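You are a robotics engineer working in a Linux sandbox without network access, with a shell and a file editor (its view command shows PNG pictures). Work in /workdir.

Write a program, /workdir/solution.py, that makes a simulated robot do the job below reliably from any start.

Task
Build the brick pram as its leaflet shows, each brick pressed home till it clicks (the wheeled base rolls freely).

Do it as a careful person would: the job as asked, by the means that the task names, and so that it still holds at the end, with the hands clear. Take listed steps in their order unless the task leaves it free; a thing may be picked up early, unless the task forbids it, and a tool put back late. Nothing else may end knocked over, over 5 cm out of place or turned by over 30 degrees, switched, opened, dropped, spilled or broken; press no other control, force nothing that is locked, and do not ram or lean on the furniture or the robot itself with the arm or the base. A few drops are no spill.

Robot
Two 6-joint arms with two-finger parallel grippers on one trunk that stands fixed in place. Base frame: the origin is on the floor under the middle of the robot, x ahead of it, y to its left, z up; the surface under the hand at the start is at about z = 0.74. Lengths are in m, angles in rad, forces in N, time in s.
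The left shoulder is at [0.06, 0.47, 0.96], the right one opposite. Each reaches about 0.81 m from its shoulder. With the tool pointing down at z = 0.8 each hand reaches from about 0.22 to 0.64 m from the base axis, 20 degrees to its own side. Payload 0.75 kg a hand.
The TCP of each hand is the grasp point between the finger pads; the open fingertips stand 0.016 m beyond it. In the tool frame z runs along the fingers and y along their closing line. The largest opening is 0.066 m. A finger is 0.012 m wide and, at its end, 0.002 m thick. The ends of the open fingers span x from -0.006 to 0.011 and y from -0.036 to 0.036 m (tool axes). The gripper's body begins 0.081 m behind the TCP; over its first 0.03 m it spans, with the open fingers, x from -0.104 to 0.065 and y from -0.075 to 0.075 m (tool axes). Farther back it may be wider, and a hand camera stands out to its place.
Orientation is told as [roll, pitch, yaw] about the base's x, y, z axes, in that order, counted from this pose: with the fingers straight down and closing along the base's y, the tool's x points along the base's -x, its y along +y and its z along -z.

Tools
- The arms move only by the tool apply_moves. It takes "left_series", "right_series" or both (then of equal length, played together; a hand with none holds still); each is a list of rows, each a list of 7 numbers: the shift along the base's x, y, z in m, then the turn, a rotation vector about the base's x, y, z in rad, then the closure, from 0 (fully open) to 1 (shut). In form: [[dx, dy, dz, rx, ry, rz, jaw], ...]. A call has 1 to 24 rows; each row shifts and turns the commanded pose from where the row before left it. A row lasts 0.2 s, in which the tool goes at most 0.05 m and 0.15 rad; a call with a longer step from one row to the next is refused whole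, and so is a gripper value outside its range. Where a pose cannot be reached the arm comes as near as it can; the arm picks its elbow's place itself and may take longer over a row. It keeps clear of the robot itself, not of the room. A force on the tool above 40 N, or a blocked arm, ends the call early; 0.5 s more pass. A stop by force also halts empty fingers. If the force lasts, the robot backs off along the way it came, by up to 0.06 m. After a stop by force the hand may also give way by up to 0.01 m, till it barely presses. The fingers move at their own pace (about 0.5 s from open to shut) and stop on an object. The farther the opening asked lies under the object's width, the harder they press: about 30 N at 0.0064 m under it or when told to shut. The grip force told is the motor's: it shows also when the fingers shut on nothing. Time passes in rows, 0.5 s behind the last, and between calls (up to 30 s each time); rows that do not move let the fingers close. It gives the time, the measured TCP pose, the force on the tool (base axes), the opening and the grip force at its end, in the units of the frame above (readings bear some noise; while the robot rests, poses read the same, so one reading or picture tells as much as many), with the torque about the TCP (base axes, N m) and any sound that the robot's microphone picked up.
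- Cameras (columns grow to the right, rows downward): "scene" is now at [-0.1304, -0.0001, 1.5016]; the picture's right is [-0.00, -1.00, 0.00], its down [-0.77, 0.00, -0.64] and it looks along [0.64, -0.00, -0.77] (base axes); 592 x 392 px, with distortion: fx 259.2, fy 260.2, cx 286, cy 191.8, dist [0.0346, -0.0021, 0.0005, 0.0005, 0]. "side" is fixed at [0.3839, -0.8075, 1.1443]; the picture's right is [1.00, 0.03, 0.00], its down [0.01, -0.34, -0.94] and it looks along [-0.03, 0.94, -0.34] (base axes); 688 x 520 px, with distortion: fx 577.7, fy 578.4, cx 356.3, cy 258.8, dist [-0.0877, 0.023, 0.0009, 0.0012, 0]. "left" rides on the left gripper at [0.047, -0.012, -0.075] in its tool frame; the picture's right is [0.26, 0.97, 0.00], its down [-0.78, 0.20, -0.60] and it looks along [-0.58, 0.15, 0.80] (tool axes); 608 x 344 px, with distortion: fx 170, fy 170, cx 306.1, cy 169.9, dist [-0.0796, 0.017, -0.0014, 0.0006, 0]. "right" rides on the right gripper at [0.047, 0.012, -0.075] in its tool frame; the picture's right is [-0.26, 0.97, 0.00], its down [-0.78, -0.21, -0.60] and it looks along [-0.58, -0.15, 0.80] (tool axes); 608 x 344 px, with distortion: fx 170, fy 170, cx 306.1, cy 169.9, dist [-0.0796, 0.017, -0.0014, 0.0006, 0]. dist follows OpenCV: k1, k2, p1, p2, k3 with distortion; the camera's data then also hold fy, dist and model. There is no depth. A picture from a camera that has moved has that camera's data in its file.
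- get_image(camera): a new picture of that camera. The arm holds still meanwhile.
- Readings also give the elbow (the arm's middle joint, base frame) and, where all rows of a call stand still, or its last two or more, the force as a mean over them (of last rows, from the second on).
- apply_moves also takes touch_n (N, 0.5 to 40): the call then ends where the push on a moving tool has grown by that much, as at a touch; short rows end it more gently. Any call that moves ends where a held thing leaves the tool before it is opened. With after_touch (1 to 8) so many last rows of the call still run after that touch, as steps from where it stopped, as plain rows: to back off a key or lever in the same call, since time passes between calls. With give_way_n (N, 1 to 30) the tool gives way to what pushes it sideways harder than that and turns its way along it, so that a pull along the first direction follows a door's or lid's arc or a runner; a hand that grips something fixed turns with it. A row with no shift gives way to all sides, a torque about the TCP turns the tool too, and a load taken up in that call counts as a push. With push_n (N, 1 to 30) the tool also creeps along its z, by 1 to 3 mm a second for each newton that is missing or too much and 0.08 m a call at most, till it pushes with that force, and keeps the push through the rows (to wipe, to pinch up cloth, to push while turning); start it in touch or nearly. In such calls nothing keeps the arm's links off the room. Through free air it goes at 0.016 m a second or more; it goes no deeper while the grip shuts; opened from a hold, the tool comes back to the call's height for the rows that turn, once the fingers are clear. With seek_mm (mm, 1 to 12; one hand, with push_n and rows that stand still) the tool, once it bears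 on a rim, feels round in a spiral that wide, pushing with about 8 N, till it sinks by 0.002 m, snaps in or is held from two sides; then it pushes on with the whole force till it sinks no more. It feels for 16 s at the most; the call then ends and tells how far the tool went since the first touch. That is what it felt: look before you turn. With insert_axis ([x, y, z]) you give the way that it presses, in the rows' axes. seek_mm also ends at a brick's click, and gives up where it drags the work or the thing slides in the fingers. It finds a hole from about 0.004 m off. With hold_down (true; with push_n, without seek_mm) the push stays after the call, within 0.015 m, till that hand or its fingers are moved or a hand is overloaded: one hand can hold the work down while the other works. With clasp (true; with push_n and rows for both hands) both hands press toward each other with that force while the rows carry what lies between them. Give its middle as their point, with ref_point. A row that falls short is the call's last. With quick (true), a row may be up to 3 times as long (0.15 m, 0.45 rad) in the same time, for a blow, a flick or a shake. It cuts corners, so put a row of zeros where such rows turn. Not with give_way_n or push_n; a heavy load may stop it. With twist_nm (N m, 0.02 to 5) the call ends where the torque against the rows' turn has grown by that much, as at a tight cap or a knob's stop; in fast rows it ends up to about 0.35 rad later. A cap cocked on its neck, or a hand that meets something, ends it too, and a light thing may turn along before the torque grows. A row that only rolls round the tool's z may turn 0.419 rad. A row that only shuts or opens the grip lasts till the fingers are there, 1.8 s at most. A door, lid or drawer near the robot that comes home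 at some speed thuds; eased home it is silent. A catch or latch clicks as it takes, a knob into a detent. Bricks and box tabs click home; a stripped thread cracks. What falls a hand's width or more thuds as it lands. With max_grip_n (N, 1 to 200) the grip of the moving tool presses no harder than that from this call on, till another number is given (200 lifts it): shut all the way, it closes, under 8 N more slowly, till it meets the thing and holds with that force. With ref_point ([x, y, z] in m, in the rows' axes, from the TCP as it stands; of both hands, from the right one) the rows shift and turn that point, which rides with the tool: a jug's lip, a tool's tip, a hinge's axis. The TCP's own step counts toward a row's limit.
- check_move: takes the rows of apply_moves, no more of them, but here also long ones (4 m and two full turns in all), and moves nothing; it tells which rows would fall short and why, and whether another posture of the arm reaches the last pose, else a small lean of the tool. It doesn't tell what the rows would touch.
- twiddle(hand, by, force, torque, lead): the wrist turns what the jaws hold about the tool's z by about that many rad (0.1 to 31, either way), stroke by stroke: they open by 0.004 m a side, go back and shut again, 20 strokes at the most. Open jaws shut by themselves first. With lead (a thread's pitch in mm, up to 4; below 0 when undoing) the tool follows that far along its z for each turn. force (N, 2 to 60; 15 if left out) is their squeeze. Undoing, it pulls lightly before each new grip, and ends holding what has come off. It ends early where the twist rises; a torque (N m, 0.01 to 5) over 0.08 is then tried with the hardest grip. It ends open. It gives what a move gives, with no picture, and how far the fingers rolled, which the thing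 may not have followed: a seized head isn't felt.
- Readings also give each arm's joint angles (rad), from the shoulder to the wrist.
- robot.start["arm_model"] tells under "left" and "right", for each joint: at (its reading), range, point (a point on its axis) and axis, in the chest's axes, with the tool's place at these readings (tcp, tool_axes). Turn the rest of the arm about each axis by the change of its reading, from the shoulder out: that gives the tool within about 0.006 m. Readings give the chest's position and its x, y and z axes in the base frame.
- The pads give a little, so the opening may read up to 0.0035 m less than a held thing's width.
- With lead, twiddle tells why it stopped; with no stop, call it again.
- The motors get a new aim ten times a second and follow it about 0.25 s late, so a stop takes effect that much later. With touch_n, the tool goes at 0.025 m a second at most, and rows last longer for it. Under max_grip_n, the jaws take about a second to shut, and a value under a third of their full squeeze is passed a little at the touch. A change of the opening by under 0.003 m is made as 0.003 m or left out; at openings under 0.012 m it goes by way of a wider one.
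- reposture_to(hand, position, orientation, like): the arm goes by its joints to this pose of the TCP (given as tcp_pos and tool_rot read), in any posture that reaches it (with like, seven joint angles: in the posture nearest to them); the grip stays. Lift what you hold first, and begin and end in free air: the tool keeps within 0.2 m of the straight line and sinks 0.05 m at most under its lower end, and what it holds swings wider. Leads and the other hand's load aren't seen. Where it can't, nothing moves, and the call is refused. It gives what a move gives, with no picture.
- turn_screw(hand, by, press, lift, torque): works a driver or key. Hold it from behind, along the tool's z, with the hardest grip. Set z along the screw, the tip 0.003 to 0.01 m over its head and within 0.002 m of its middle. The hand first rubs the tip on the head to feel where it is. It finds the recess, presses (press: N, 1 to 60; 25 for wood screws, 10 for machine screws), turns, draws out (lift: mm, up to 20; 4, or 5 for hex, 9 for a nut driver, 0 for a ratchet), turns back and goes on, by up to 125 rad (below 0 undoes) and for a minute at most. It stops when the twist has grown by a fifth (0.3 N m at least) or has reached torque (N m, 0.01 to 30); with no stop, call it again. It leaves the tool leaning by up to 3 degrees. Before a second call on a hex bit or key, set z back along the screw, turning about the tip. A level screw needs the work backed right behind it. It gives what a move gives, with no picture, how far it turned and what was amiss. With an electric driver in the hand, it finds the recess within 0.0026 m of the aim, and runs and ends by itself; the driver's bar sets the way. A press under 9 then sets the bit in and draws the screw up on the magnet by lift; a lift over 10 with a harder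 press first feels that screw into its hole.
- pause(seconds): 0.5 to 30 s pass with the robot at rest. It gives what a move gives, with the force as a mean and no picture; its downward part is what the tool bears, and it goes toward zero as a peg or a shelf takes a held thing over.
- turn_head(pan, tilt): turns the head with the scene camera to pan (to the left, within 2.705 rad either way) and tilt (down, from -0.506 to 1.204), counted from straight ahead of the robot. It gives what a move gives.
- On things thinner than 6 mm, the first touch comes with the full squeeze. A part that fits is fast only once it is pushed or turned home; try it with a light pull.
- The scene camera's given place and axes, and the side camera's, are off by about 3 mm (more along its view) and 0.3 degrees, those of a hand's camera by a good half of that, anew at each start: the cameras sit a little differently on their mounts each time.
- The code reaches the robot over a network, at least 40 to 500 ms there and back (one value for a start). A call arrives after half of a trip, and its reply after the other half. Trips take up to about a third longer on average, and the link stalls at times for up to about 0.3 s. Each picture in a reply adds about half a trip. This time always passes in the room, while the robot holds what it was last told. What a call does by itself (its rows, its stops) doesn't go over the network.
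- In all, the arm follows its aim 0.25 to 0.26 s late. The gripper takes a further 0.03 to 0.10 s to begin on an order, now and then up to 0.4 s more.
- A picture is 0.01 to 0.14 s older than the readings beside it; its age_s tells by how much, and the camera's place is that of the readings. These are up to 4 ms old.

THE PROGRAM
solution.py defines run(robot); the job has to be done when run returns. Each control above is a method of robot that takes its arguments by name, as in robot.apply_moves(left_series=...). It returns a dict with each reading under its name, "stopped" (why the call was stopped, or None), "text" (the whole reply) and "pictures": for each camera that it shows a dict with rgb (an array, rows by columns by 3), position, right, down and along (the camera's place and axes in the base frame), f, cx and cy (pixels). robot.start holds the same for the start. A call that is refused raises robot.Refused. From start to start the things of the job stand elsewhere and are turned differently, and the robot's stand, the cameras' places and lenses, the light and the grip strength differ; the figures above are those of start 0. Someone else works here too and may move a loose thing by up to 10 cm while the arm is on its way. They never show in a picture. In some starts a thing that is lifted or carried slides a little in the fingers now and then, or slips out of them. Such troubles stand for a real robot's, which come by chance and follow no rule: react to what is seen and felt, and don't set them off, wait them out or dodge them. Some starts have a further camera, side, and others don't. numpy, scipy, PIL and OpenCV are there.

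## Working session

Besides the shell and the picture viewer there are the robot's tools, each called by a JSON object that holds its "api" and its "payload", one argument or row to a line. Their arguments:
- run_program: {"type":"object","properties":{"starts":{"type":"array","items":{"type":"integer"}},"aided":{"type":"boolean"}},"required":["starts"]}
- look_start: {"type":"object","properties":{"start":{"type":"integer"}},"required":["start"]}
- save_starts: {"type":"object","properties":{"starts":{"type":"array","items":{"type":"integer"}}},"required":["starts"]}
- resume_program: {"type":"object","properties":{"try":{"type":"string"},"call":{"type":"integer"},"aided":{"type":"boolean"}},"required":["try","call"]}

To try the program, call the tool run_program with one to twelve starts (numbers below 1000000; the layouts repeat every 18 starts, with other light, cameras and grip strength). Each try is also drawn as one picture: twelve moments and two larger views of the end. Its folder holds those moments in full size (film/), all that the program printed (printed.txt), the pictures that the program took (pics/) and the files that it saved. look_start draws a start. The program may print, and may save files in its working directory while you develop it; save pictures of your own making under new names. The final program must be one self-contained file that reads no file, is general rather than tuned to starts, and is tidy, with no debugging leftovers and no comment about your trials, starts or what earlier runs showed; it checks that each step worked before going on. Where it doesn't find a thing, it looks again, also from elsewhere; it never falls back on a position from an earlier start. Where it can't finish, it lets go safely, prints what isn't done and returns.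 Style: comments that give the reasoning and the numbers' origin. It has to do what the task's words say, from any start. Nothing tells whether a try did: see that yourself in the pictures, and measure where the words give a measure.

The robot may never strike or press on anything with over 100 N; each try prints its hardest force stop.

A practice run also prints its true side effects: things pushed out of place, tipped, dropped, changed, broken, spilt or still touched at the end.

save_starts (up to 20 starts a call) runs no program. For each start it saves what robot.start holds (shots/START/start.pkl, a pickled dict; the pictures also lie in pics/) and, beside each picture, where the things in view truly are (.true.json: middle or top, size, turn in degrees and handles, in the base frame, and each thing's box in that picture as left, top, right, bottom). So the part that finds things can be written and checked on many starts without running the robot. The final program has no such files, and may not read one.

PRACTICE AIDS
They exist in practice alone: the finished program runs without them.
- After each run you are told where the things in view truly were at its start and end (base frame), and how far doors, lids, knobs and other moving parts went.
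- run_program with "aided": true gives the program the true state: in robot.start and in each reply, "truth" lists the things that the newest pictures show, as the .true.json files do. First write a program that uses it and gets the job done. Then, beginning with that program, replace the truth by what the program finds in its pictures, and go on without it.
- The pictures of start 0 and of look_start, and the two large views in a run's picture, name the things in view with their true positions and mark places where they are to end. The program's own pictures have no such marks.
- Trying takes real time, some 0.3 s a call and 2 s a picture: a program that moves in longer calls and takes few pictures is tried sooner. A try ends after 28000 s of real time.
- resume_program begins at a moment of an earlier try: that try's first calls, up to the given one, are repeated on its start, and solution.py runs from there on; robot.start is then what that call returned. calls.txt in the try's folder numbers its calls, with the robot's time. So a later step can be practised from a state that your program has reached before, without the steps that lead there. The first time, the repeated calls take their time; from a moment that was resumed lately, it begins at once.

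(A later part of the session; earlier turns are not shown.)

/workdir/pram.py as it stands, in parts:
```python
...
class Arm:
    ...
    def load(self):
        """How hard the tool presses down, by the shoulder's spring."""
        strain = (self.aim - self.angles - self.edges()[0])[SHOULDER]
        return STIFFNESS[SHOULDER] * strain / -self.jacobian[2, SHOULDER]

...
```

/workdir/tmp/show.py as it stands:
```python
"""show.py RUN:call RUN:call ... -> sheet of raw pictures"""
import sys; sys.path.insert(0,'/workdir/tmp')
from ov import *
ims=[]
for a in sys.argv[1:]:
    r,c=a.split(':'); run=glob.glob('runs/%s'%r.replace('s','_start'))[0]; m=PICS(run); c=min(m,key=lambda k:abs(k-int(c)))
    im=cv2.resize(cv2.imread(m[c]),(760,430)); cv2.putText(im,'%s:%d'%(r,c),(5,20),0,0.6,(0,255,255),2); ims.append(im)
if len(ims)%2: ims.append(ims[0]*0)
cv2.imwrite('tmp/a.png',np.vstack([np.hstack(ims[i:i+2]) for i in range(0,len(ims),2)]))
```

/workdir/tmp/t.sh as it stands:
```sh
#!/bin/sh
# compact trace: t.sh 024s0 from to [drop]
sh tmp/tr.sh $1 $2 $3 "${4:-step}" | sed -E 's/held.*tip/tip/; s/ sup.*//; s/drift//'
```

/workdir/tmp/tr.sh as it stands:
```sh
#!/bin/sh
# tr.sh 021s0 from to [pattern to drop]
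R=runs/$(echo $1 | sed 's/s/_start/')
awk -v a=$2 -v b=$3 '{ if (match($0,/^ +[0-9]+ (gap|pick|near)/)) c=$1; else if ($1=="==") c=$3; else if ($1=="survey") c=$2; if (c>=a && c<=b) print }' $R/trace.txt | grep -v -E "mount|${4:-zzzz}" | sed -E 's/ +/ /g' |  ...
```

```bash
cd /workdir; for s in 7 16; do python3 tmp/att.py 036s$s | cut -c1-190; done
```

```text
-- runs/036_start7
== 6 right wheeled base -> None tilt 20  [0.9 0. ]  495
== 38 left white 2x4 -> [0. 0. 0.] tilt 20  [ 0.1 -0.9]  486
  69 n6 x0.10 r0.1 p0.5 w0.5 y/z/N: 1.5/4.9/2 -0.2/4.0/1 IN(x-0.13) press 3.9 3.5 3.3 2.8 CLICK 0.7 True end(-0.13 -0.15)
== 88 left blue 2x4 -> [32. 0. 0.] tilt 20  [0.9 0.1]  533
  132 n8 x-0.17 r-0.0 p0.3 w0.3 y/z/N: 1.7/4.9/3 1.5/4.3/3 0.9/3.9/3 -0.3/3.7/1 IN(x0.19) press 3.7 3.6 3.6 3.5 3.5 3.2 False end(0.02 -0.23) lift
  160 n1 x0.39 r-0.7 p0.6 w0.8 y/z/N: 1.4/3.8/3 0.0/4.0/2 -0.2/3.8/2 -0.4/3.9/2 -0.5/3.9/2 -0.5/3.9/2 -0.5/3.6/2 -0.6/3.6/2 -0.5/3.7/2 IN(x0.22) press 3.9 3.9 4.0 4.0 3.9 3.8 3.7 False end(0
  202 n2 x0.42 r0.0 p1.0 w0.6 y/z/N: 1.6/4.1/4 1.3/4.1/3 -0.9/4.3/3 lift
  221 n2 x1.20 r0.3 p0.4 w0.3 y/z/N: 2.0/3.9/4 lift
  235 n2 x1.07 r0.1 p0.5 w0.7 y/z/N: 1.4/3.9/3 lift
  261 n5 x0.25 r-0.1 p1.6 w0.1 y/z/N: 1.2/4.0/3 1.1/4.0/3 -0.1/3.9/2 -0.3/3.8/2 -0.3/2.7/2 IN(x0.07) press 2.4 2.4 2.3 2.0 1.8 CLICK -0.4 True end(-0.46 0.00)
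== 289 left wheeled base -> None tilt 20  [0.9 0. ]  520
== 320 right blue 2x4 -> [-32. 0. 0.] tilt 20  [ 0.9 -0.1]  499
  432 n18 x-0.29 r-0.9 p-0.9 w0.3 y/z/N: 0.3/4.2/3 0.3/4.2/3 -1.1/4.1/2 lift
  446 n1 x-0.43 r0.3 p-0.1 w0.2 y/z/N: 1.1/3.9/4 0.0/3.8/3 -0.9/3.9/2 lift
  493 n6 x0.31 r-1.1 p0.1 w0.3 y/z/N: 2.1/4.3/3 1.4/3.9/2 1.3/3.7/2 1.2/3.7/2 1.2/3.7/2 lift
  510 n1 x0.29 r-0.9 p-0.6 w0.7 y/z/N: 2.5/4.0/3 1.8/4.1/2 0.2/3.4/1 IN(x0.72) press 2.2 1.7 1.7 1.3 -0.0 -0.5 True end(0.91 -0.05)
== 533 left wheeled base -> [-32. 0. 0.] tilt 20  [ 0.9 -0.1]  532
 CLICK
== 563 left pink 2x2 plate -> [32. 0. 19.2] tilt 28  [ 0.9 -0.1]  541
  588 n4 x0.47 r0.3 p-0.1 w0.2 y/z/N: 1.2/5.1/3 -0.2/4.1/1 IN(x-0.15) press 3.7 1.3 CLICK 0.8 True end(-0.15 -0.07)
== 604 left white 2x2 -> [ 0. 0. 19.2] tilt 28  [ 0.9 -0.1]  541
  660 n10 x0.58 r0.8 p-0.7 w0.8 y/z/N: 1.1/7.1/3 -0.5/7.0/1 -1.5/7.0/1 lift
  777 n21 x0.83 r0.9 p0.0 w0.6 y/z/N: -0.1/7.3/4 -0.5/7.3/2 -2.4/7.3/2 lift
  855 n12 x-0.36 r0.2 p-0.4 w0.6 y/z/N: 0.9/5.5/4 -0.1/3.9/2 IN(x0.04) press 1.6 1.6 1.5 1.6 CLICK 0.7 True end(0.41 0.16)
== 875 right blue 1x4 -> [ 16. -24. 19.2] tilt 12  [0.1 1. ]  510
  912 n5 x0.55 r1.4 p-0.1 w-0.4 y/z/N: -2.0/4.1/4 -2.0/4.0/4 -1.7/4.1/4 0.1/2.9/3 IN(x0.12) press 1.9 CLICK 0.3 True end(0.07 0.11)
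== 929 right blue 1x4 -> [16. 24. 19.2] tilt 12  [0.1 1. ]  549
 step 4: the brick does not go onto its studs.
== 1231 left wheeled base -> [16. 24. 19.2] tilt 28  [ 0.1 -0.9]  527
== 1259 right red 2x4 -> [-32. 0. 19.2] tilt 20  [0.9 0.1]  504
  1351 n14 x-0.74 r0.3 p-0.5 w0.7 y/z/N: 1.0/3.7/3 0.9/3.6/2 -1.4/3.7/2 lift
  1366 n1 x-0.41 r0.2 p0.3 w0.5 y/z/N: 2.0/4.0/3 1.3/4.0/2 -1.4/3.6/2 lift
  1418 n7 x0.72 r-0.1 p0.2 w0.3 y/z/N: 0.3/3.5/4 0.3/3.3/3 0.3/3.2/3 0.2/2.9/2 IN(x0.87) press 3.0 3.0 0.7 0.4 -0.7 -1.1 -1.1 True end(0.97 0.13)
== 1445 right wheeled base -> [-32. 0. 19.2] tilt 20  [0.9 0.1]  509
 CLICK
== 1471 right wheeled base -> None tilt 20  [0.9 0. ]  479
== 1500 left red 2x4 -> [-32. 0. 38.4] tilt 20  [0.9 0.1]  527
  1551 n5 x0.05 r0.0 p-0.1 w0.6 y/z/N: 1.4/2.9/4 0.9/2.7/4 -0.2/2.1/3 IN(x0.56) press 1.0 0.9 0.2 -1.2 -1.1 -1.4 -1.8 -1.7 True end(0.44 -0.30)
== 1579 left wheeled base -> [-32. 0. 38.4] tilt 20  [0.9 0. ]  513
 CLICK
== 1605 right red slope -> [-32. 0. 57.6] tilt 20  [0.9 0. ]  477
  1646 n6 x0.46 r-0.3 p0.3 w0.6 y/z/N: 1.9/3.0/4 1.9/2.5/2 -0.4/2.1/1 IN(x0.80) press 2.2 2.2 2.2 2.4 2.2 2.5 False end(0.56 -0.61) lift
  1674 n1 x-0.14 r0.0 p0.2 w0.7 y/z/N: 0.2/1.9/4 0.2/1.8/2 0.3/1.4/1 IN(x-0.09) press 1.0 0.8 0.5 -0.9 -0.9 -0.9 -1.4 True end(0.00 0.30)
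== 1699 left wheeled base -> [-32. 0. 57.6] tilt 20  [0.9 0. ]  524
 CLICK
== 1728 left yellow round -> [40. 24. 38.4] tilt 12  [ 0. -1.]  531
 llow round of step 8: it is not where it was.
== 1737 right yellow round -> [ 40. -24. 38.4] tilt 12  [-0. 1.]  495
  by it is a yellow round that lies otherwise.
== 1746 right yellow round -> None tilt 40  [0. 0.8]  297
 he next brick is not in view or out of reach.
== 1774 left yellow round -> [40. 24. 38.4] tilt 12  [ 0. -1.]  531
  1806 n5 x-2.14 r3.0 p0.3 w0.3 y/z/N: 6.7/-11.0/1 lift
  1849 n4 x-1.46 r3.0 p0.3 w-1.3 y/z/N: 4.8/-10.7/-1 lift
  1880 n2 x-1.15 r2.8 p-0.5 w1.6 y/z/N: 4.9/-12.2/-2 lift
  1980 n14 x-1.04 r2.2 p0.3 w-0.7 y/z/N: 2.6/-7.6/1 lift
 step 8: the brick does not go onto its studs.
-- runs/036_start16
== 6 left wheeled base -> None tilt 20  [0.9 0. ]  503
== 46 left white 2x4 -> [0. 0. 0.] tilt 20  [ 0.1 -0.9]  487
  71 n4 x0.82 r0.4 p0.1 w0.2 y/z/N: 1.3/5.2/3 0.4/5.2/2 -0.6/5.1/2 -1.6/5.1/2 lift
  149 n11 x0.73 r0.4 p0.9 w0.1 y/z/N: 0.9/5.1/3 0.1/4.9/2 -0.2/4.0/1 IN(x-0.10) press 3.7 3.6 3.4 1.0 0.8 CLICK 0.7 True end(-0.11 -0.09)
== 172 left blue 2x4 -> [32. 0. 0.] tilt 20  [0.9 0. ]  515
  226 n10 x0.40 r-0.4 p-0.3 w0.4 y/z/N: 1.2/4.8/3 1.1/4.7/3 0.8/4.3/3 IN(x0.40) press 4.5 4.4 4.2 4.3 4.3 4.2 4.1 False end(0.34 0.94) lift
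  267 n3 x0.29 r-0.8 p-1.3 w0.6 y/z/N: 2.9/5.0/4 2.5/4.6/4 2.1/4.2/3 1.0/4.2/4 -0.2/2.8/-0 IN(x0.20) press 2.5 2.4 2.4 2.1 1.3 -0.2 -0.2 True end(0.05 -0.23)
== 296 left wheeled base -> [32. 0. 0.] tilt 20  [0.9 0.1]  517
 CLICK
== 323 left wheeled base -> None tilt 20  [0.9 0. ]  508
== 358 right blue 2x4 -> [-32. 0. 0.] tilt 20  [0.9 0.1]  519
  404 n6 x-0.06 r0.5 p-0.2 w0.6 y/z/N: 1.4/3.9/3 0.2/3.5/3 0.1/3.5/3 -0.0/3.6/3 -0.2/3.3/3 IN(x0.68) press 2.7 1.9 1.8 1.6 0.3 -0.4 -0.5 -0.8 True end(0.63 0.18)
== 436 left wheeled base -> [-32. 0. 0.] tilt 20  [0.9 0.1]  514
 CLICK
== 462 left pink 2x2 plate -> [32. 0. 19.2] tilt 20  [0.9 0.1]  531
  497 n6 x-0.14 r0.8 p0.2 w1.0 y/z/N: 0.9/5.0/3 -0.1/3.7/0 IN(x-0.01) press 3.3 2.2 1.3 1.4 1.3 1.2 0.7 True end(0.25 -0.01)
== 520 left wheeled base -> [32. 0. 19.2] tilt 20  [0.9 0.1]  539
 CLICK
== 544 left white 2x2 -> [ 0. 0. 19.2] tilt 20  [0.9 0.1]  524
  590 n8 x0.45 r0.3 p-1.7 w0.3 y/z/N: 1.3/5.1/3 0.0/4.1/2 IN(x0.39) press 3.6 1.2 0.7 CLICK 0.7 True end(0.71 0.22)
== 607 right blue 1x4 -> [ 16. -24. 19.2] tilt 12  [-0.1 1. ]  553
  654 n8 x0.79 r1.0 p0.3 w0.1 y/z/N: -2.3/4.0/4 -2.3/4.0/4 -2.3/4.0/4 -1.4/4.0/4 0.0/4.1/4 0.1/4.1/4 IN(x0.92) press 4.0 4.0 4.0 3.9 4.0 4.0 3.9 False end(0.74 -0.28) lift
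  789 n19 x-0.28 r1.8 p0.8 w-0.6 y/z/N: -2.7/4.0/2 -2.6/4.0/2 -1.5/4.1/2 -0.1/3.2/1 IN(x-0.05) press 2.7 0.4 CLICK 0.3 True end(0.03 0.23)
== 808 right blue 1x4 -> [16. 24. 19.2] tilt -26  [ 0.1 -0.9]  542
  842 n6 x0.13 r-1.0 p0.3 w0.1 y/z/N: 2.2/4.2/3 2.0/4.1/3 1.9/4.1/3 -0.3/3.1/2 IN(x-0.20) press 1.1 CLICK 0.1 True end(-0.17 -0.38)
== 859 right red 2x4 -> [-32. 0. 19.2] tilt 20  [0.9 0.1]  522
  894 n5 x-0.89 r-0.2 p-0.9 w-0.0 y/z/N: 2.1/4.1/4 lift
  980 n14 x-0.92 r-0.3 p-0.0 w0.3 y/z/N: 1.4/4.2/4 lift
  989 n1 x-0.36 r-0.3 p-0.6 w0.2 y/z/N: 2.8/3.9/4 2.8/3.9/3 2.0/4.0/3 1.1/3.9/3 -1.3/3.9/3 lift
  1041 n6 x0.37 r-0.3 p-0.8 w0.6 y/z/N: 1.4/3.9/4 1.5/3.8/3 0.0/2.6/2 IN(x0.84) press 2.5 2.0 1.4 -0.2 -0.5 -0.6 CLICK -1.1 True end(0.71 0.02)
== 1067 left red 2x4 -> [-32. 0. 38.4] tilt 20  [0.9 0.2]  530
  1109 n5 x0.64 r-0.1 p-0.6 w0.3 y/z/N: 2.9/3.4/3 2.0/3.3/3 0.9/3.2/3 -0.1/2.2/2 IN(x0.54) press 1.9 1.9 1.7 CLICK -0.8 True end(0.43 -0.06)
== 1130 right red slope -> [-32. 0. 57.6] tilt 20  [0.9 0.1]  537
  1173 n6 x-0.22 r0.2 p-0.4 w0.3 y/z/N: 1.4/3.3/4 1.3/3.1/4 1.3/2.8/4 -0.0/2.1/4 IN(x-0.07) press 1.9 1.5 -0.8 CLICK -1.1 True end(-0.10 -0.04)
== 1195 left yellow round -> [40. 24. 38.4] tilt 12  [ 0.1 -1. ]  532
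  1222 n4 x0.40 r1.0 p0.1 w2.1 y/z/N: 1.5/4.2/3 -0.1/2.5/1 IN(x-0.39) press 2.3 0.0 True end(-0.32 -0.10)
== 1235 left wheeled base -> [40. 24. 38.4] tilt 12  [ 0.2 -1. ]  517
 CLICK
== 1256 right yellow round -> [ 40. -24. 38.4] tilt -26  [ 0.1 -0.9]  544
  1315 n10 x0.19 r-0.2 p-0.4 w-1.4 y/z/N: -2.0/4.4/2 -1.1/4.4/2 -0.9/4.3/2 0.3/0.4/-0 IN(x0.04) press CLICK 0.1 True end(0.17 0.37)
== 1330 left yellow 1x4 -> [40. 0. 57.6] tilt 20  [ 0.2 -0.9]  514
  1362 n5 x1.28 r0.3 p0.8 w0.2 y/z/N: 1.7/5.7/3 lift
  1456 n15 x0.76 r-0.1 p0.8 w0.2 y/z/N: 1.0/5.1/2 0.2/4.7/2 0.0/4.6/2 -0.4/4.7/2 -1.4/4.7/2 lift
  1476 n1 x1.14 r0.1 p0.5 w0.5 y/z/N: 0.7/4.8/3 lift
  1486 n1 x1.34 r0.1 p0.8 w0.3 y/z/N: 0.0/4.8/2 lift
  1497 n1 x0.16 r-0.0 p0.8 w0.3 y/z/N: 0.7/5.4/3 0.4/4.5/3 IN(x0.08) press 4.5 -2.7 False end(-1.31 2.29) lift
  1590 n13 x0.76 r0.3 p0.5 w0.2 y/z/N: 0.5/5.0/3 0.5/4.9/3 -0.2/4.8/3 -0.3/4.8/3 -0.3/4.4/3 IN(x0.48) press 4.8 4.5 4.4 False end(0.34 -0.52) lift
 step 9: the brick does not go onto its studs.
== 1623 left yellow 1x4 -> [40. 0. 57.6] tilt 20  [ 0.1 -0.9]  514
  1649 n4 x0.59 r0.5 p-0.4 w0.1 y/z/N: 1.4/5.0/3 1.1/4.8/3 -0.8/4.7/3 lift
  1711 n9 x0.42 r0.9 p0.3 w0.4 y/z/N: 0.8/5.1/2 -1.5/4.9/2 lift
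  1739 n4 x-0.28 r0.1 p0.4 w-0.3 y/z/N: 0.1/3.7/2 -0.3/3.4/2 -0.4/3.2/2 IN(x-0.32) press 3.0 1.4 CLICK 0.5 True end(-0.09 -0.21)
== 1756 left black 1x4 plate -> [40. 0. 76.8] tilt 20  [ 0.1 -0.9]  509
  1782 n4 x0.89 r0.2 p-0.6 w0.5 y/z/N: 1.3/4.6/3 -0.2/4.3/2 -0.7/4.3/2 lift
  1795 n1 x1.64 r0.2 p-1.2 w0.6 y/z/N: 1.4/4.4/2 lift
  1810 n2 x0.94 r-0.1 p-0.1 w0.4 y/z/N: 2.1/4.5/2 0.3/4.4/1 -0.5/4.4/2 -0.8/4.2/1 lift
  1842 n4 x0.33 r0.2 p-0.3 w-0.2 y/z/N: 0.0/3.8/3 0.1/3.3/2 IN(x0.14) press 3.4 3.1 POP -7.0 False end(0.87 0.18) POP, POP lift
  1899 n6 x0.67 r0.3 p-0.5 w0.1 y/z/N: -0.1/4.2/2 -0.4/3.8/1 -0.7/3.7/1 IN(x0.87) press 3.8 -4.4 False end(8.95 -1.44) POP, CLICK lift
```

```bash
cd /workdir; for s in 9 11 13; do python3 tmp/att.py 036s$s | cut -c1-190; done
```

```text
-- runs/036_start9
== 6 left wheeled base -> None tilt 42  [0.7 0. ]  534
== 40 left white 2x4 -> [0. 0. 0.] tilt 35  [ 0. -0.8]  530
  110 n12 x0.33 r0.4 p0.3 w-0.1 y/z/N: 1.6/4.7/3 0.1/3.8/2 IN(x-0.07) press 3.3 3.1 3.0 CLICK 0.4 True end(-0.08 0.10)
== 127 left blue 2x4 -> [-32. 0. 0.] tilt 35  [ 0.8 -0. ]  533
 e blue 2x4 of step 2: it is not where it was.
== 139 right blue 2x4 -> [-32. 0. 0.] tilt 28  [0.9 0. ]  540
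  177 n6 x0.32 r-0.3 p-0.4 w0.1 y/z/N: 2.6/3.4/4 2.5/3.5/3 1.3/3.4/3 0.2/2.5/3 IN(x0.58) press 2.3 2.1 1.9 1.4 -0.3 CLICK -0.3 True end(0.90 0.16)
== 203 left blue 2x4 -> [32. 0. 0.] tilt 35  [ 0.8 -0. ]  567
  246 n6 x0.38 r-0.4 p0.2 w0.7 y/z/N: 1.9/5.0/3 1.9/5.0/3 1.8/5.0/3 -0.7/4.3/2 IN(x0.80) press 4.3 4.2 4.2 4.2 4.2 4.1 4.0 False end(0.69 -0.70) lift
  309 n6 x0.90 r-0.2 p0.9 w-0.0 y/z/N: 1.0/4.8/3 0.8/3.8/2 IN(x1.14) press 3.9 4.0 4.0 4.0 4.0 3.9 3.8 3.9 False end(1.00 0.70) lift
  397 n10 x0.99 r-0.2 p0.4 w0.5 y/z/N: 0.6/4.0/3 0.5/4.3/2 0.3/4.2/2 -0.7/4.1/2 -0.8/4.2/2 lift
  425 n3 x-0.09 r0.5 p0.2 w0.7 y/z/N: 2.1/6.3/3 1.9/6.1/2 1.6/5.5/2 1.3/5.0/2 1.2/4.8/2 lift
  493 n10 x1.44 r-0.1 p0.8 w0.2 y/z/N: 0.7/3.8/3 lift
 step 2: the brick does not go onto its studs.
== 565 left blue 2x4 -> [32. 0. 0.] tilt 35  [0.8 0. ]  555
  599 n6 x0.77 r-0.3 p-0.2 w0.0 y/z/N: 0.5/7.4/4 -0.2/4.3/1 IN(x1.08) press 4.2 4.3 4.4 4.3 4.2 4.1 3.9 3.7 False end(1.24 -0.41) lift
 POP, THUD, THUD e blue 2x4 of step 2: it is not where it was.
  blue 2x4 of step 2: the pram is not in view.
  blue 2x4 of step 2: the pram is not in view.
-- runs/036_start11
== 6 right wheeled base -> None tilt 42  [0.7 0. ]  537
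== 37 left white 2x4 -> [0. 0. 0.] tilt 35  [-0.1 -0.8]  536
  62 n4 x0.21 r0.0 p0.7 w0.4 y/z/N: 1.8/4.5/3 1.7/4.5/3 0.1/3.7/3 IN(x-0.11) press 3.5 3.3 3.1 CLICK 0.5 True end(-0.21 0.02)
== 81 left blue 2x4 -> [-32. 0. 0.] tilt 28  [ 0.9 -0. ]  532
 e blue 2x4 of step 2: it is not where it was.
== 93 left blue 2x4 -> [-32. 0. 0.] tilt 35  [ 0.8 -0. ]  520
  128 n5 x-0.17 r-0.3 p-2.0 w0.3 y/z/N: 1.1/3.4/3 0.7/3.5/2 -0.2/3.3/2 -0.4/3.3/1 -1.9/3.4/1 lift
 step 2: the brick does not go onto its studs.
== 371 left blue 2x4 -> [-32. 0. 0.] tilt 35  [ 0.8 -0. ]  543
  531 n27 x-0.03 r0.4 p-1.1 w0.1 y/z/N: 1.7/3.0/3 1.7/3.1/3 -0.2/2.0/2 IN(x0.30) press 1.9 1.7 1.4 -0.4 -0.3 -0.5 -0.6 CLICK -1.4 True end(0.92 -0.00)
== 559 left wheeled base -> None tilt 42  [0.7 0. ]  528
== 593 right blue 2x4 -> [32. 0. 0.] tilt 35  [0.8 0. ]  569
  2x4 of step 2: it is no longer where it was.
== 615 right blue 2x4 -> [32. 0. 0.] tilt 28  [0.9 0. ]  578
  676 n10 x1.01 r-0.6 p0.0 w0.3 y/z/N: 3.9/4.0/3 3.8/4.0/2 2.8/4.0/2 1.3/3.9/2 0.3/4.2/2 -0.6/4.0/2 -1.6/4.1/2 lift
  708 n3 x0.34 r-0.9 p0.5 w0.1 y/z/N: 3.3/4.0/4 3.4/3.8/4 3.4/3.9/4 3.3/3.8/4 2.6/4.0/3 lift
  736 n2 x0.58 r-0.7 p0.0 w0.4 y/z/N: 3.8/4.0/3 3.9/4.1/2 3.2/4.0/2 2.4/4.0/2 0.4/4.0/1 -0.2/4.0/2 -1.0/4.1/1 lift
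 step 2: the brick does not go onto its studs.
== 964 right blue 2x4 -> [32. 0. 0.] tilt 35  [0.8 0. ]  573
  1026 n5 x1.22 r0.3 p-2.4 w0.7 y/z/N: 2.8/5.1/3 lift
  1034 n0 x0.65 r0.0 p-1.2 w1.3 y/z/N: 4.0/5.0/3 4.0/5.2/3 4.0/5.4/2 3.7/4.4/2 2.6/4.1/2 2.5/4.0/1 lift
  1090 n6 x2.00 r-0.3 p0.9 w-0.1 y/z/N: 2.9/3.7/3 lift
  1117 n4 x1.23 r0.2 p-1.9 w0.4 y/z/N: 2.9/4.8/3 lift
  1146 n4 x1.33 r-0.9 p1.1 w0.3 y/z/N: 2.1/4.2/3 lift
  1182 n5 x2.13 r-0.2 p0.1 w0.5 y/z/N: 1.8/3.7/3 lift
  1223 n5 x2.48 r-0.1 p0.2 w0.2 y/z/N: 3.0/3.9/3 lift
 step 2: the brick does not go onto its studs.
== 1294 left wheeled base -> None tilt 42  [0.7 0. ]  532
 ; the commanded pose is now the measured one.
-- runs/036_start13
== 6 right wheeled base -> None tilt 20  [0.9 0. ]  455
  2x4 of step 2: it is no longer where it was.
== 37 right wheeled base -> None tilt 30  [0.9 0. ]  449
== 68 left white 2x4 -> [0. 0. 0.] tilt 28  [ 0. -0.9]  542
  96 n5 x0.59 r0.3 p0.2 w0.4 y/z/N: 1.1/5.0/3 0.8/4.9/3 -0.2/5.0/3 -0.1/3.7/2 IN(x-0.22) press 3.6 3.5 3.2 CLICK 0.7 True end(-0.03 -0.09)
== 117 right blue 2x4 -> [32. 0. 0.] tilt 20  [ 0.9 -0. ]  483
  154 n5 x0.72 r-0.7 p-0.4 w0.2 y/z/N: 1.5/4.2/3 1.5/4.2/3 -0.2/4.4/3 -0.3/4.4/3 -1.4/4.3/3 lift
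  272 n19 x1.08 r-0.1 p1.3 w0.5 y/z/N: 2.5/4.1/3 lift
  287 n2 x-0.20 r0.2 p-0.5 w0.3 y/z/N: 3.5/5.1/3 3.5/5.1/2 3.5/5.0/2 3.1/4.3/2 2.7/4.4/2 lift
  306 n1 x-0.09 r0.3 p-0.7 w0.5 y/z/N: 2.4/5.3/4 0.8/3.9/3 IN(x1.69) press 4.0 3.8 3.8 3.8 3.8 3.7 False end(1.60 0.72) lift
  337 n2 x1.94 r-0.0 p0.5 w0.5 y/z/N: 1.8/3.9/4 lift
  353 n2 x0.41 r-0.2 p1.0 w0.6 y/z/N: 2.1/4.3/3 1.6/4.2/3 0.2/4.3/3 -0.8/4.3/3 lift
  389 n4 x0.43 r0.0 p0.9 w0.5 y/z/N: 1.2/4.2/3 0.5/4.1/3 0.1/4.2/2 -1.1/4.4/2 lift
 step 2: the brick does not go onto its studs.
== 434 right blue 2x4 -> [-32. 0. 0.] tilt 20  [ 0.9 -0. ]  457
  471 n6 x0.30 r-0.4 p-1.3 w0.3 y/z/N: 1.8/4.1/3 1.9/4.0/2 1.2/4.1/2 0.2/2.8/1 IN(x1.04) press 2.7 2.3 2.0 1.6 0.2 -0.1 -0.3 CLICK -0.5 True end(0.95 0.22)
== 501 left blue 2x4 -> [32. 0. 0.] tilt 35  [ 0.8 -0. ]  572
  543 n4 x2.19 r-0.2 p-0.5 w0.5 y/z/N: 1.5/4.2/3 lift
  562 n3 x0.06 r-0.1 p-0.4 w0.5 y/z/N: 1.4/6.5/3 1.4/6.5/0 1.2/5.7/-0 0.3/3.9/-2 IN(x2.69) press 3.9 3.6 3.5 3.6 3.6 3.6 3.5 3.7 False end(2.52 0.67) lift
  611 n4 x0.50 r-0.1 p-0.8 w-1.2 y/z/N: -0.3/4.0/3 -0.3/3.9/0 -0.4/3.9/-0 -0.4/3.8/-0 -0.4/3.8/-0 -0.5/3.8/-0 -0.5/3.8/0 -0.5/3.8/1 IN(x0.39) press 3.8 2.6 2.4 2.3 0.4 0.2 0.3 0.2 True end(0
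== 650 right wheeled base -> [32. 0. 0.] tilt 20  [ 0.9 -0. ]  476
 CLICK
== 674 left pink 2x2 plate -> [32. 0. 19.2] tilt 35  [ 0.8 -0. ]  572
  703 n6 x0.55 r0.6 p-0.4 w0.5 y/z/N: 0.7/5.5/3 0.1/5.6/3 -0.6/5.6/3 -0.6/5.5/2 -2.2/5.6/-0 lift
  750 n6 x-0.23 r0.8 p-0.3 w0.9 y/z/N: 2.6/5.5/2 1.5/5.5/2 -0.0/4.0/0 IN(x-0.38) press 3.3 3.0 2.7 2.1 2.0 2.4 2.6 False end(-0.19 -0.19) STUCK late of step 3: none of its sides is in view.
 THUD he next brick is not in view or out of reach.
 he next brick is not in view or out of reach.
== 793 left wheeled base -> [32. 0. 19.2] tilt 20  [-0.8 0.5]  375
  2x2 plate of step 3: it is not where it was.
```

```bash
cd /workdir; sh tmp/t.sh 036s9 545 691 "step|urge" | cut -c1-150 | tail -50
```

```text
== call 565 real 1139s: left blue 2x4 -> [32. 0. 0.] tilt 35 camside [0.8 0. ] stretch 555
 567 near entry 12.6 level True lean [0.904 0.56 0.008] bias [ 0.749 0.036 -1.967]
 570 pick -0.51 0.66 21.15 -0.06 -0.55 0.10 lean 1.1 0.2
 573 pick 2.10 -1.20 15.99 -0.13 0.76 -0.14 lean 1.1 0.2
 sink 6.9
 575 pick 0.98 -0.39 9.42 0.09 0.98 -0.41 lean 1.1 0.2
 577 pick -0.95 -0.47 -0.42 -0.11 0.12 -0.42 lean 1.1 0.2
 582 gap 0.43 -0.18 41.47 -0.79 0.63 2.13 load -0.6 tip 0.0 -0.0
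 584 gap 3.27 0.56 30.39 0.31 -0.38 -0.05 load -0.9 tip -0.0 0.0
 586 gap 2.02 -0.06 10.08 -0.02 -0.26 0.08 load 0.3 tip -0.0 0.0
 589 gap 0.64 1.62 8.67 0.51 -0.00 0.27 load -9.6 tip -0.0 0.0
 592 gap 1.53 -0.08 7.22 0.28 0.04 -0.80 load -9.3 tip 0.0 -0.0
 597 gap 0.56 1.35 8.13 -0.21 0.17 0.31 load -9.5 tip -0.0 0.0
 line_up -> True
 sink 6.0
 599 gap 0.77 0.45 7.38 -0.31 -0.16 0.02 load 3.5 tip 0.1 -0.1
 601 gap 1.08 -0.25 4.30 0.03 0.31 -0.87 load 1.0 tip 0.1 -0.0
 slide -> True
 push 8 read 12.0  1.1 -0.0 -0.2
 603 gap 1.07 -0.44 4.25 -0.15 -0.12 -0.83 load 7.8 tip 0.1 -0.1
 push 12 read 16.6  1.2 -0.0 -0.3
 605 gap 1.06 -0.40 4.33 -0.15 -0.17 -0.81 load 11.9 tip 0.1 -0.0
 push 16 read 20.0  0.7 -0.0 -0.4
 607 gap 1.05 -0.41 4.42 -0.24 -0.50 -0.73 load 16.0 tip 0.2 0.1
 push 20 read 21.6  -0.3 -0.3 -0.6
 609 gap 1.07 -0.46 4.30 -0.35 -0.22 -0.73 load 19.8 tip 0.2 0.0
 push 24 read 27.4  -0.3 -0.3 -0.7
 611 gap 1.16 -0.41 4.25 -0.33 -0.17 -0.74 load 24.0 tip 0.1 0.1
 push 28 read 31.8  -0.2 -0.3 -1.0
 613 gap 1.02 -0.52 4.07 -0.31 0.88 -0.98 load 27.9 tip 0.2 0.0
 push 32 read 32.1  -0.5 -0.3 -1.3
 615 gap 1.12 -0.47 3.92 -0.16 1.01 -1.15 load 32.2 tip 0.1 0.0
 push 36 read 34.5  -4.3 -0.2 -5.3
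 617 gap 1.24 -0.41 3.68 -0.39 0.52 -1.91 load 36.5 tip 0.2 0.0
 press -> False
 622 gap 3.50 -2.47 9.67 -0.76 0.92 -2.24 load -20.3 tip 0.1 -0.1
 lift -> True
 626 gap 4.54 -0.07 7.21 -0.18 -0.74 -0.59 load -9.6 tip 0.0 0.0
 629 gap 2.25 0.14 8.06 -0.22 0.99 -0.64 load 0.5 tip -0.0 -0.0
 633 gap 2.04 -1.08 8.32 -0.16 -0.03 -0.69 load -9.9 tip 0.0 0.0
 636 gap 1.67 0.28 6.71 -0.47 0.22 -0.19 load -9.9 tip -0.0 -0.0
 line_up -> False
 642 gap 2.83 -1.30 6.49 -0.39 1.05 -1.99 load -20.4 tip 0.0 0.0
 648 gap 4.31 -1.00 6.78 0.13 0.43 -1.40 load -9.7 tip -0.0 -0.0
 650 gap 1.01 0.18 8.31 0.03 0.14 0.02 load -19.7 tip -0.0 -0.0
 654 gap 1.49 -0.61 7.34 0.20 0.42 -0.24 load -10.0 tip -0.0 -0.0
 line_up -> False
 660 gap 2.02 0.62 6.18 0.64 1.91 0.10 load -9.9 tip -0.0 -0.0
 663 gap 6.61 -2.39 5.28 2.64 3.87 -0.61 load -19.6 tip -0.0 -0.0
 !! 666 apply_moves ['heard: pop, thud, thud']
```

```bash
cd /workdir; sh tmp/t.sh 036s9 658 691 "zzz" | cut -c1-150 | tail -30; sed -n '661,670p' runs/036_start9/calls.txt | cut -c1-200; rm -f tmp/a.png; python3 tmp/show.py 036s9:622 036s9:648 036s9:660 036s9:663 036s9:669 036s9:677
```

```text
 660 gap 2.02 0.62 6.18 0.64 1.91 0.10 load -9.9 tip -0.0 -0.0
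 step 11.7/ 9.2 -10.2/ -9.1 31.4/ 32.4 -49.1/-44.6 -15.9/-20.9 56.5/ 49.2
 step . -2.9/ -3.5 . 3.3/ 1.1 2.3/ 1.8 3.1/ 2.1
 663 gap 6.61 -2.39 5.28 2.64 3.87 -0.61 load -19.6 tip -0.0 -0.0
 step 25.9/ 24.1 -39.3/-36.5 106.0/104.9 -115.3/-107.9 -55.0/-57.9 161.1/154.7
 step . -1.7/ -5.5 . -9.6/-13.1 4.4/ 3.9 13.3/ 16.7
 !! 666 apply_moves ['heard: pop, thud, thud']
 step . . . -4.0/-13.1 -7.3/-14.9 7.5/ 20.7
 step . 7.3/ 4.8 -19.6/-15.4 22.0/ 20.1 22.5/ 15.5 -32.3/-30.0
 step . . . -1.9/ 2.5 3.3/ 7.7 3.2/ -1.9
>> Setback at the blue 2x4 of step 2: it is not where it was.
>> Setback at the blue 2x4 of step 2: the pram is not in view.
>> Setback at the blue 2x4 of step 2: the pram is not in view.
>> Not fitted: blue 2x4 of step 2, pink 2x2 plate of step 3, white 2x2 of step 3, blue 1x4 of step 4, blue 1x4 of step 4, red 2x4 of step 5, red 2x4 o
661 632.5 s apply_moves
662 633.2 s apply_moves
663 633.3 s get_image
664 634.3 s apply_moves
665 635.2 s apply_moves
666 636.2 s apply_moves
667 637.1 s apply_moves
668 637.9 s apply_moves
669 638.0 s get_image
670 639.3 s apply_moves
```

View /workdir/tmp/a.png

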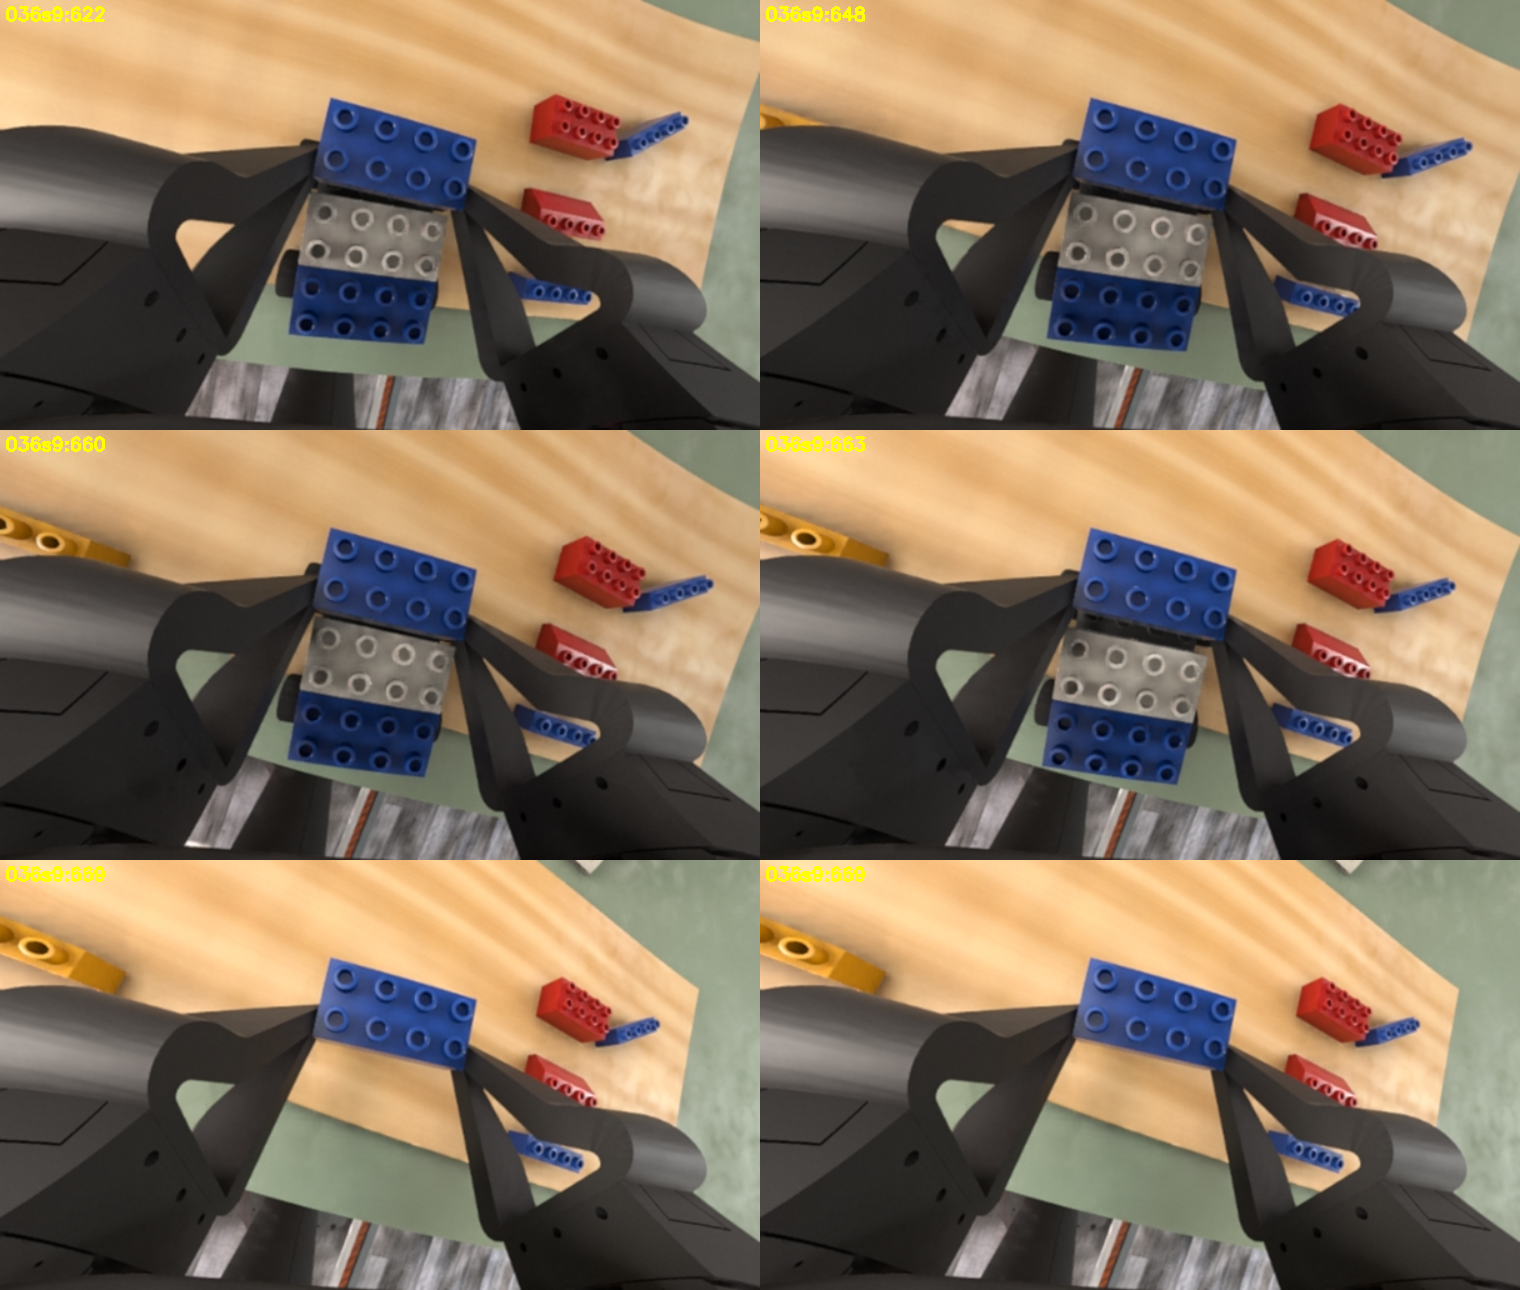

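View /workdir/runs/036_start9/film.png

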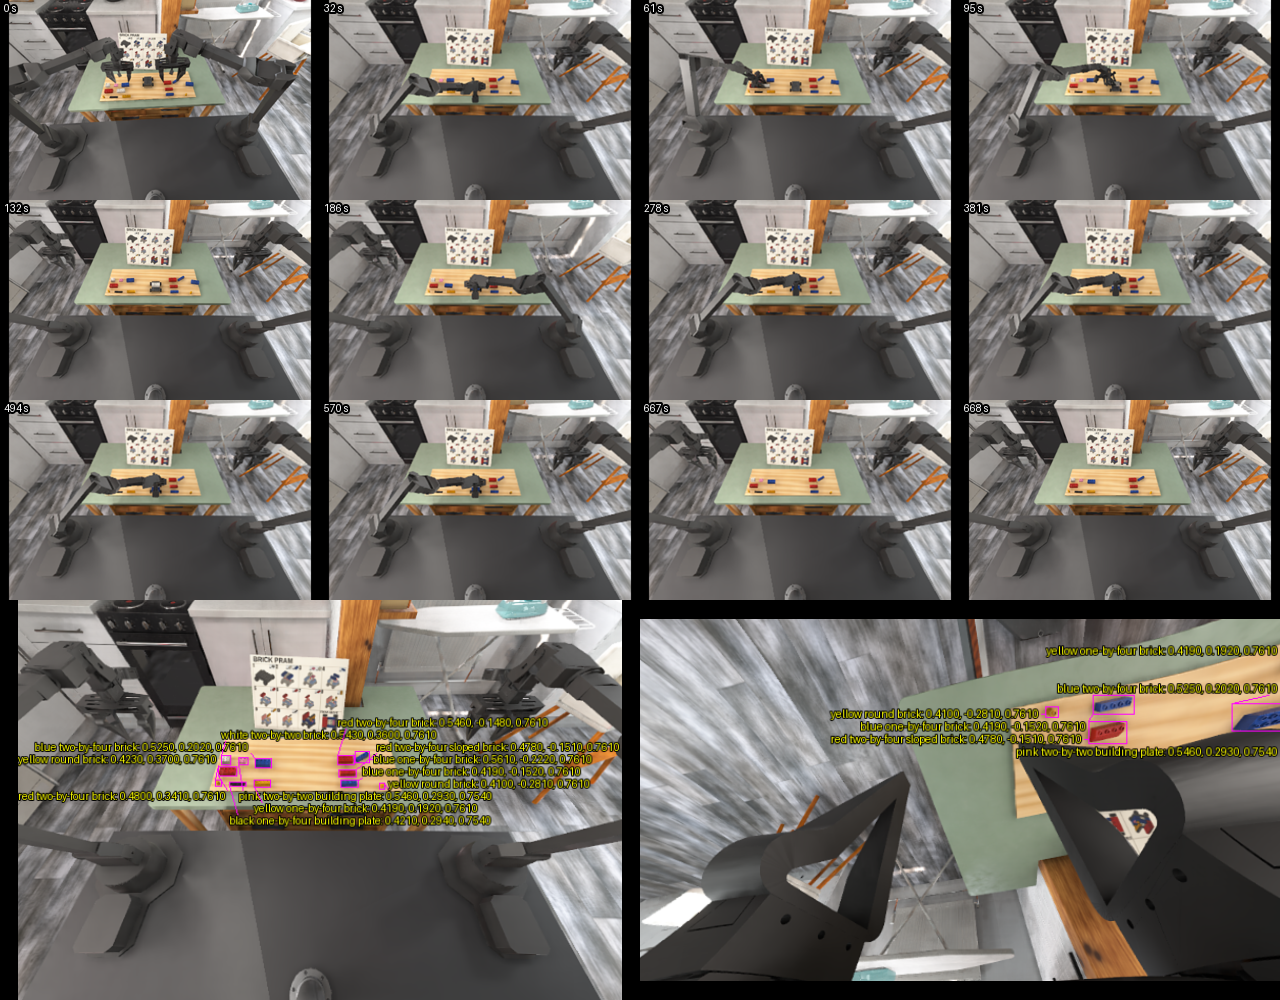

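```bash
cd /workdir; cat > tmp/tstep.py <<'E'
import sys,pickle,glob,numpy as np
sys.path.insert(0,'/workdir'); from pram import *
np.set_printoptions(precision=2,suppress=True,linewidth=200)
R=[]
for run in sorted(glob.glob('runs/%s_*'%sys.argv[1])):
    LOG=pickle.load(open(run+'/log.pkl','rb'))[0]
    S=[e for k,e in LOG if k=='step']; prev=None
    for e in S:
        if prev is not None and e['side']==prev['side'] and e['call']-prev['call']<=2: R.append((e,prev,run))
        prev=e
    print(run,len(S),[ (s,np.round(np.mean([e['learnt'] for e in S if e['side']==s],0)*1e3,1).tolist()) for s in('left','right') if any(e['side']==s for e in S)])
W=np.array([e['want'] for e,p,_ in R])*1e3; G=np.array([e['got'] for e,p,_ in R])*1e3; PW=np.array([p['want'] for e,p,_ in R])*1e3; PG=np.array([p['got'] for e,p,_ in R])*1e3
E=G-W
for j,n in enumerate('waist shoulder elbow fore wrist roll'.split()):
    out=n.ljust(9)
    for name,m in (('idle',W[:,j]==0),('+',(W[:,j]>0)&(W[:,j]<12)),('-',(W[:,j]<0)&(W[:,j]>-12)),('big',abs(W[:,j])>=12)):
        out+=' | %s n%d %.1f+-%.1f'%(name,m.sum(),(E[m,j]*(np.sign(W[m,j]) if name=='big' else 1)).mean(),E[m,j].std())
    print(out)
# error against commanded travel
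trav=[]
half=np.array([3,19,7.4,3,4.5,3.5])
for e,p,_ in R:
    d=(p['want']*1e3-p['got']*1e3)*-1+e['want']*1e3+half*(np.sign(e['want'])-np.sign(p['want']))
    trav.append(np.linalg.norm(e['J'][:3]@d))
trav=np.array(trav)
for lo,hi in((0,1),(1,2),(2,3),(3,5),(5,9),(9,15),(15,40)):
    m=(trav>=lo)&(trav<hi); out='travel %d-%d n%d'%(lo,hi,m.sum())
    for j in(0,1,3,4,5):
        k=m&(W[:,j]!=0)&(abs(W[:,j])<12); i=m&(W[:,j]==0); out+=' | %.1f (%.1f)'%(E[k,j].std() if k.sum()>5 else np.nan,E[i,j].std())
    print(out)
print(np.corrcoef(E[(W[:,3:]!=0).all(1)].T))
m=(W[:,4]!=0)&(PW[:,4]!=0); print('autocorr wrist',np.corrcoef(E[m,4],(PG-PW)[m,4])[0,1])
E
python3 tmp/tstep.py 036 2>&1 | cut -c1-260
```

```text
runs/036_start11 672 [('left', [[-0.0, -0.9, 0.0, -1.7, -1.7, -1.3], [0.2, -2.1, -0.2, -2.5, 0.5, -1.3]]), ('right', [[0.2, -6.9, 7.2, -6.6, -5.5, 4.8], [-0.4, -7.6, -0.4, -5.4, -4.7, 6.4]])]
runs/036_start13 256 [('left', [[-0.1, 1.4, 0.6, -2.4, 0.3, -1.4], [0.0, -0.3, -1.5, -3.0, -0.9, 0.5]]), ('right', [[0.3, 1.6, 0.1, -2.6, -0.8, 0.3], [-0.5, -1.0, -0.4, -2.9, -1.4, 0.3]])]
runs/036_start16 756 [('left', [[1.7, -0.2, 1.4, -0.4, -0.9, -0.9], [-1.1, 2.1, -1.6, 0.0, -2.0, -0.0]]), ('right', [[-0.5, 0.9, 0.9, 1.0, 0.2, -0.7], [-0.2, -1.7, -1.9, 0.3, 1.1, -1.2]])]
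runs/036_start2 486 [('left', [[0.5, -3.3, 5.6, -2.8, -4.0, 1.7], [0.9, -5.0, 0.4, -3.4, -3.7, 3.0]]), ('right', [[0.3, 0.1, 0.0, -1.0, 1.7, 2.0], [-0.0, -0.6, -1.2, -0.9, 0.3, -0.3]])]
runs/036_start7 915 [('left', [[1.4, -2.1, 3.7, 1.7, -2.5, -3.1], [-1.2, -4.9, -2.6, 1.2, -2.7, -3.0]]), ('right', [[-0.1, 1.2, 3.1, 1.0, 2.6, -3.8], [-1.3, 1.4, -5.1, 0.1, 1.1, -2.7]])]
runs/036_start9 290 [('left', [[0.5, -1.9, 4.0, -3.5, -2.3, 1.8], [1.3, -2.8, 0.2, -5.2, -2.5, 1.7]]), ('right', [[0.8, -0.7, 0.0, -0.2, -0.7, 1.3], [0.0, -0.1, 0.0, -1.5, -1.9, 0.1]])]
waist     | idle n2945 0.0+-0.6 | + n71 -0.6+-1.9 | - n80 -0.1+-2.1 | big n49 -1.1+-2.0
shoulder  | idle n1742 -0.1+-0.9 | + n852 0.6+-3.3 | - n415 0.6+-3.1 | big n136 -4.2+-5.5
elbow     | idle n2839 -1.7+-4.7 | + n54 -4.6+-7.8 | - n28 0.3+-5.9 | big n224 -10.7+-11.7
fore      | idle n1311 -0.1+-2.2 | + n786 0.3+-3.4 | - n798 -0.1+-3.4 | big n250 -2.6+-10.8
wrist     | idle n1327 0.3+-3.1 | + n1007 1.1+-4.8 | - n571 -0.3+-4.3 | big n240 -3.2+-6.2
roll      | idle n869 -0.2+-2.6 | + n912 0.4+-3.7 | - n995 -0.4+-3.8 | big n369 -1.7+-9.3
travel 0-1 n653 | 2.3 (0.5) | 2.9 (0.4) | 3.8 (1.6) | 3.9 (1.8) | 3.7 (2.0)
travel 1-2 n566 | 2.4 (0.5) | 2.8 (0.4) | 3.6 (2.3) | 4.1 (2.5) | 3.5 (2.2)
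travel 2-3 n203 | 1.9 (0.6) | 2.5 (0.4) | 3.2 (2.3) | 4.2 (3.0) | 3.3 (2.7)
travel 3-5 n52 | 1.6 (0.6) | 4.5 (1.2) | 3.5 (2.5) | 5.0 (3.5) | 3.8 (1.9)
travel 5-9 n128 | 1.9 (1.1) | 4.1 (1.4) | 3.4 (2.5) | 4.7 (3.1) | 3.7 (2.7)
travel 9-15 n1101 | 2.0 (0.6) | 3.3 (1.4) | 3.2 (2.3) | 5.1 (3.4) | 4.0 (2.7)
travel 15-40 n442 | 2.0 (0.9) | 3.3 (2.3) | 3.1 (2.6) | 4.9 (4.5) | 3.7 (3.2)
[[ 1.   -0.04  0.04 -0.27  0.02  0.34]
 [-0.04  1.   -0.64  0.13  0.52 -0.22]
 [ 0.04 -0.64  1.   -0.11 -0.69  0.28]
 [-0.27  0.13 -0.11  1.    0.18 -0.76]
 [ 0.02  0.52 -0.69  0.18  1.   -0.29]
 [ 0.34 -0.22  0.28 -0.76 -0.29  1.  ]]
autocorr wrist 0.15632045979530607
```

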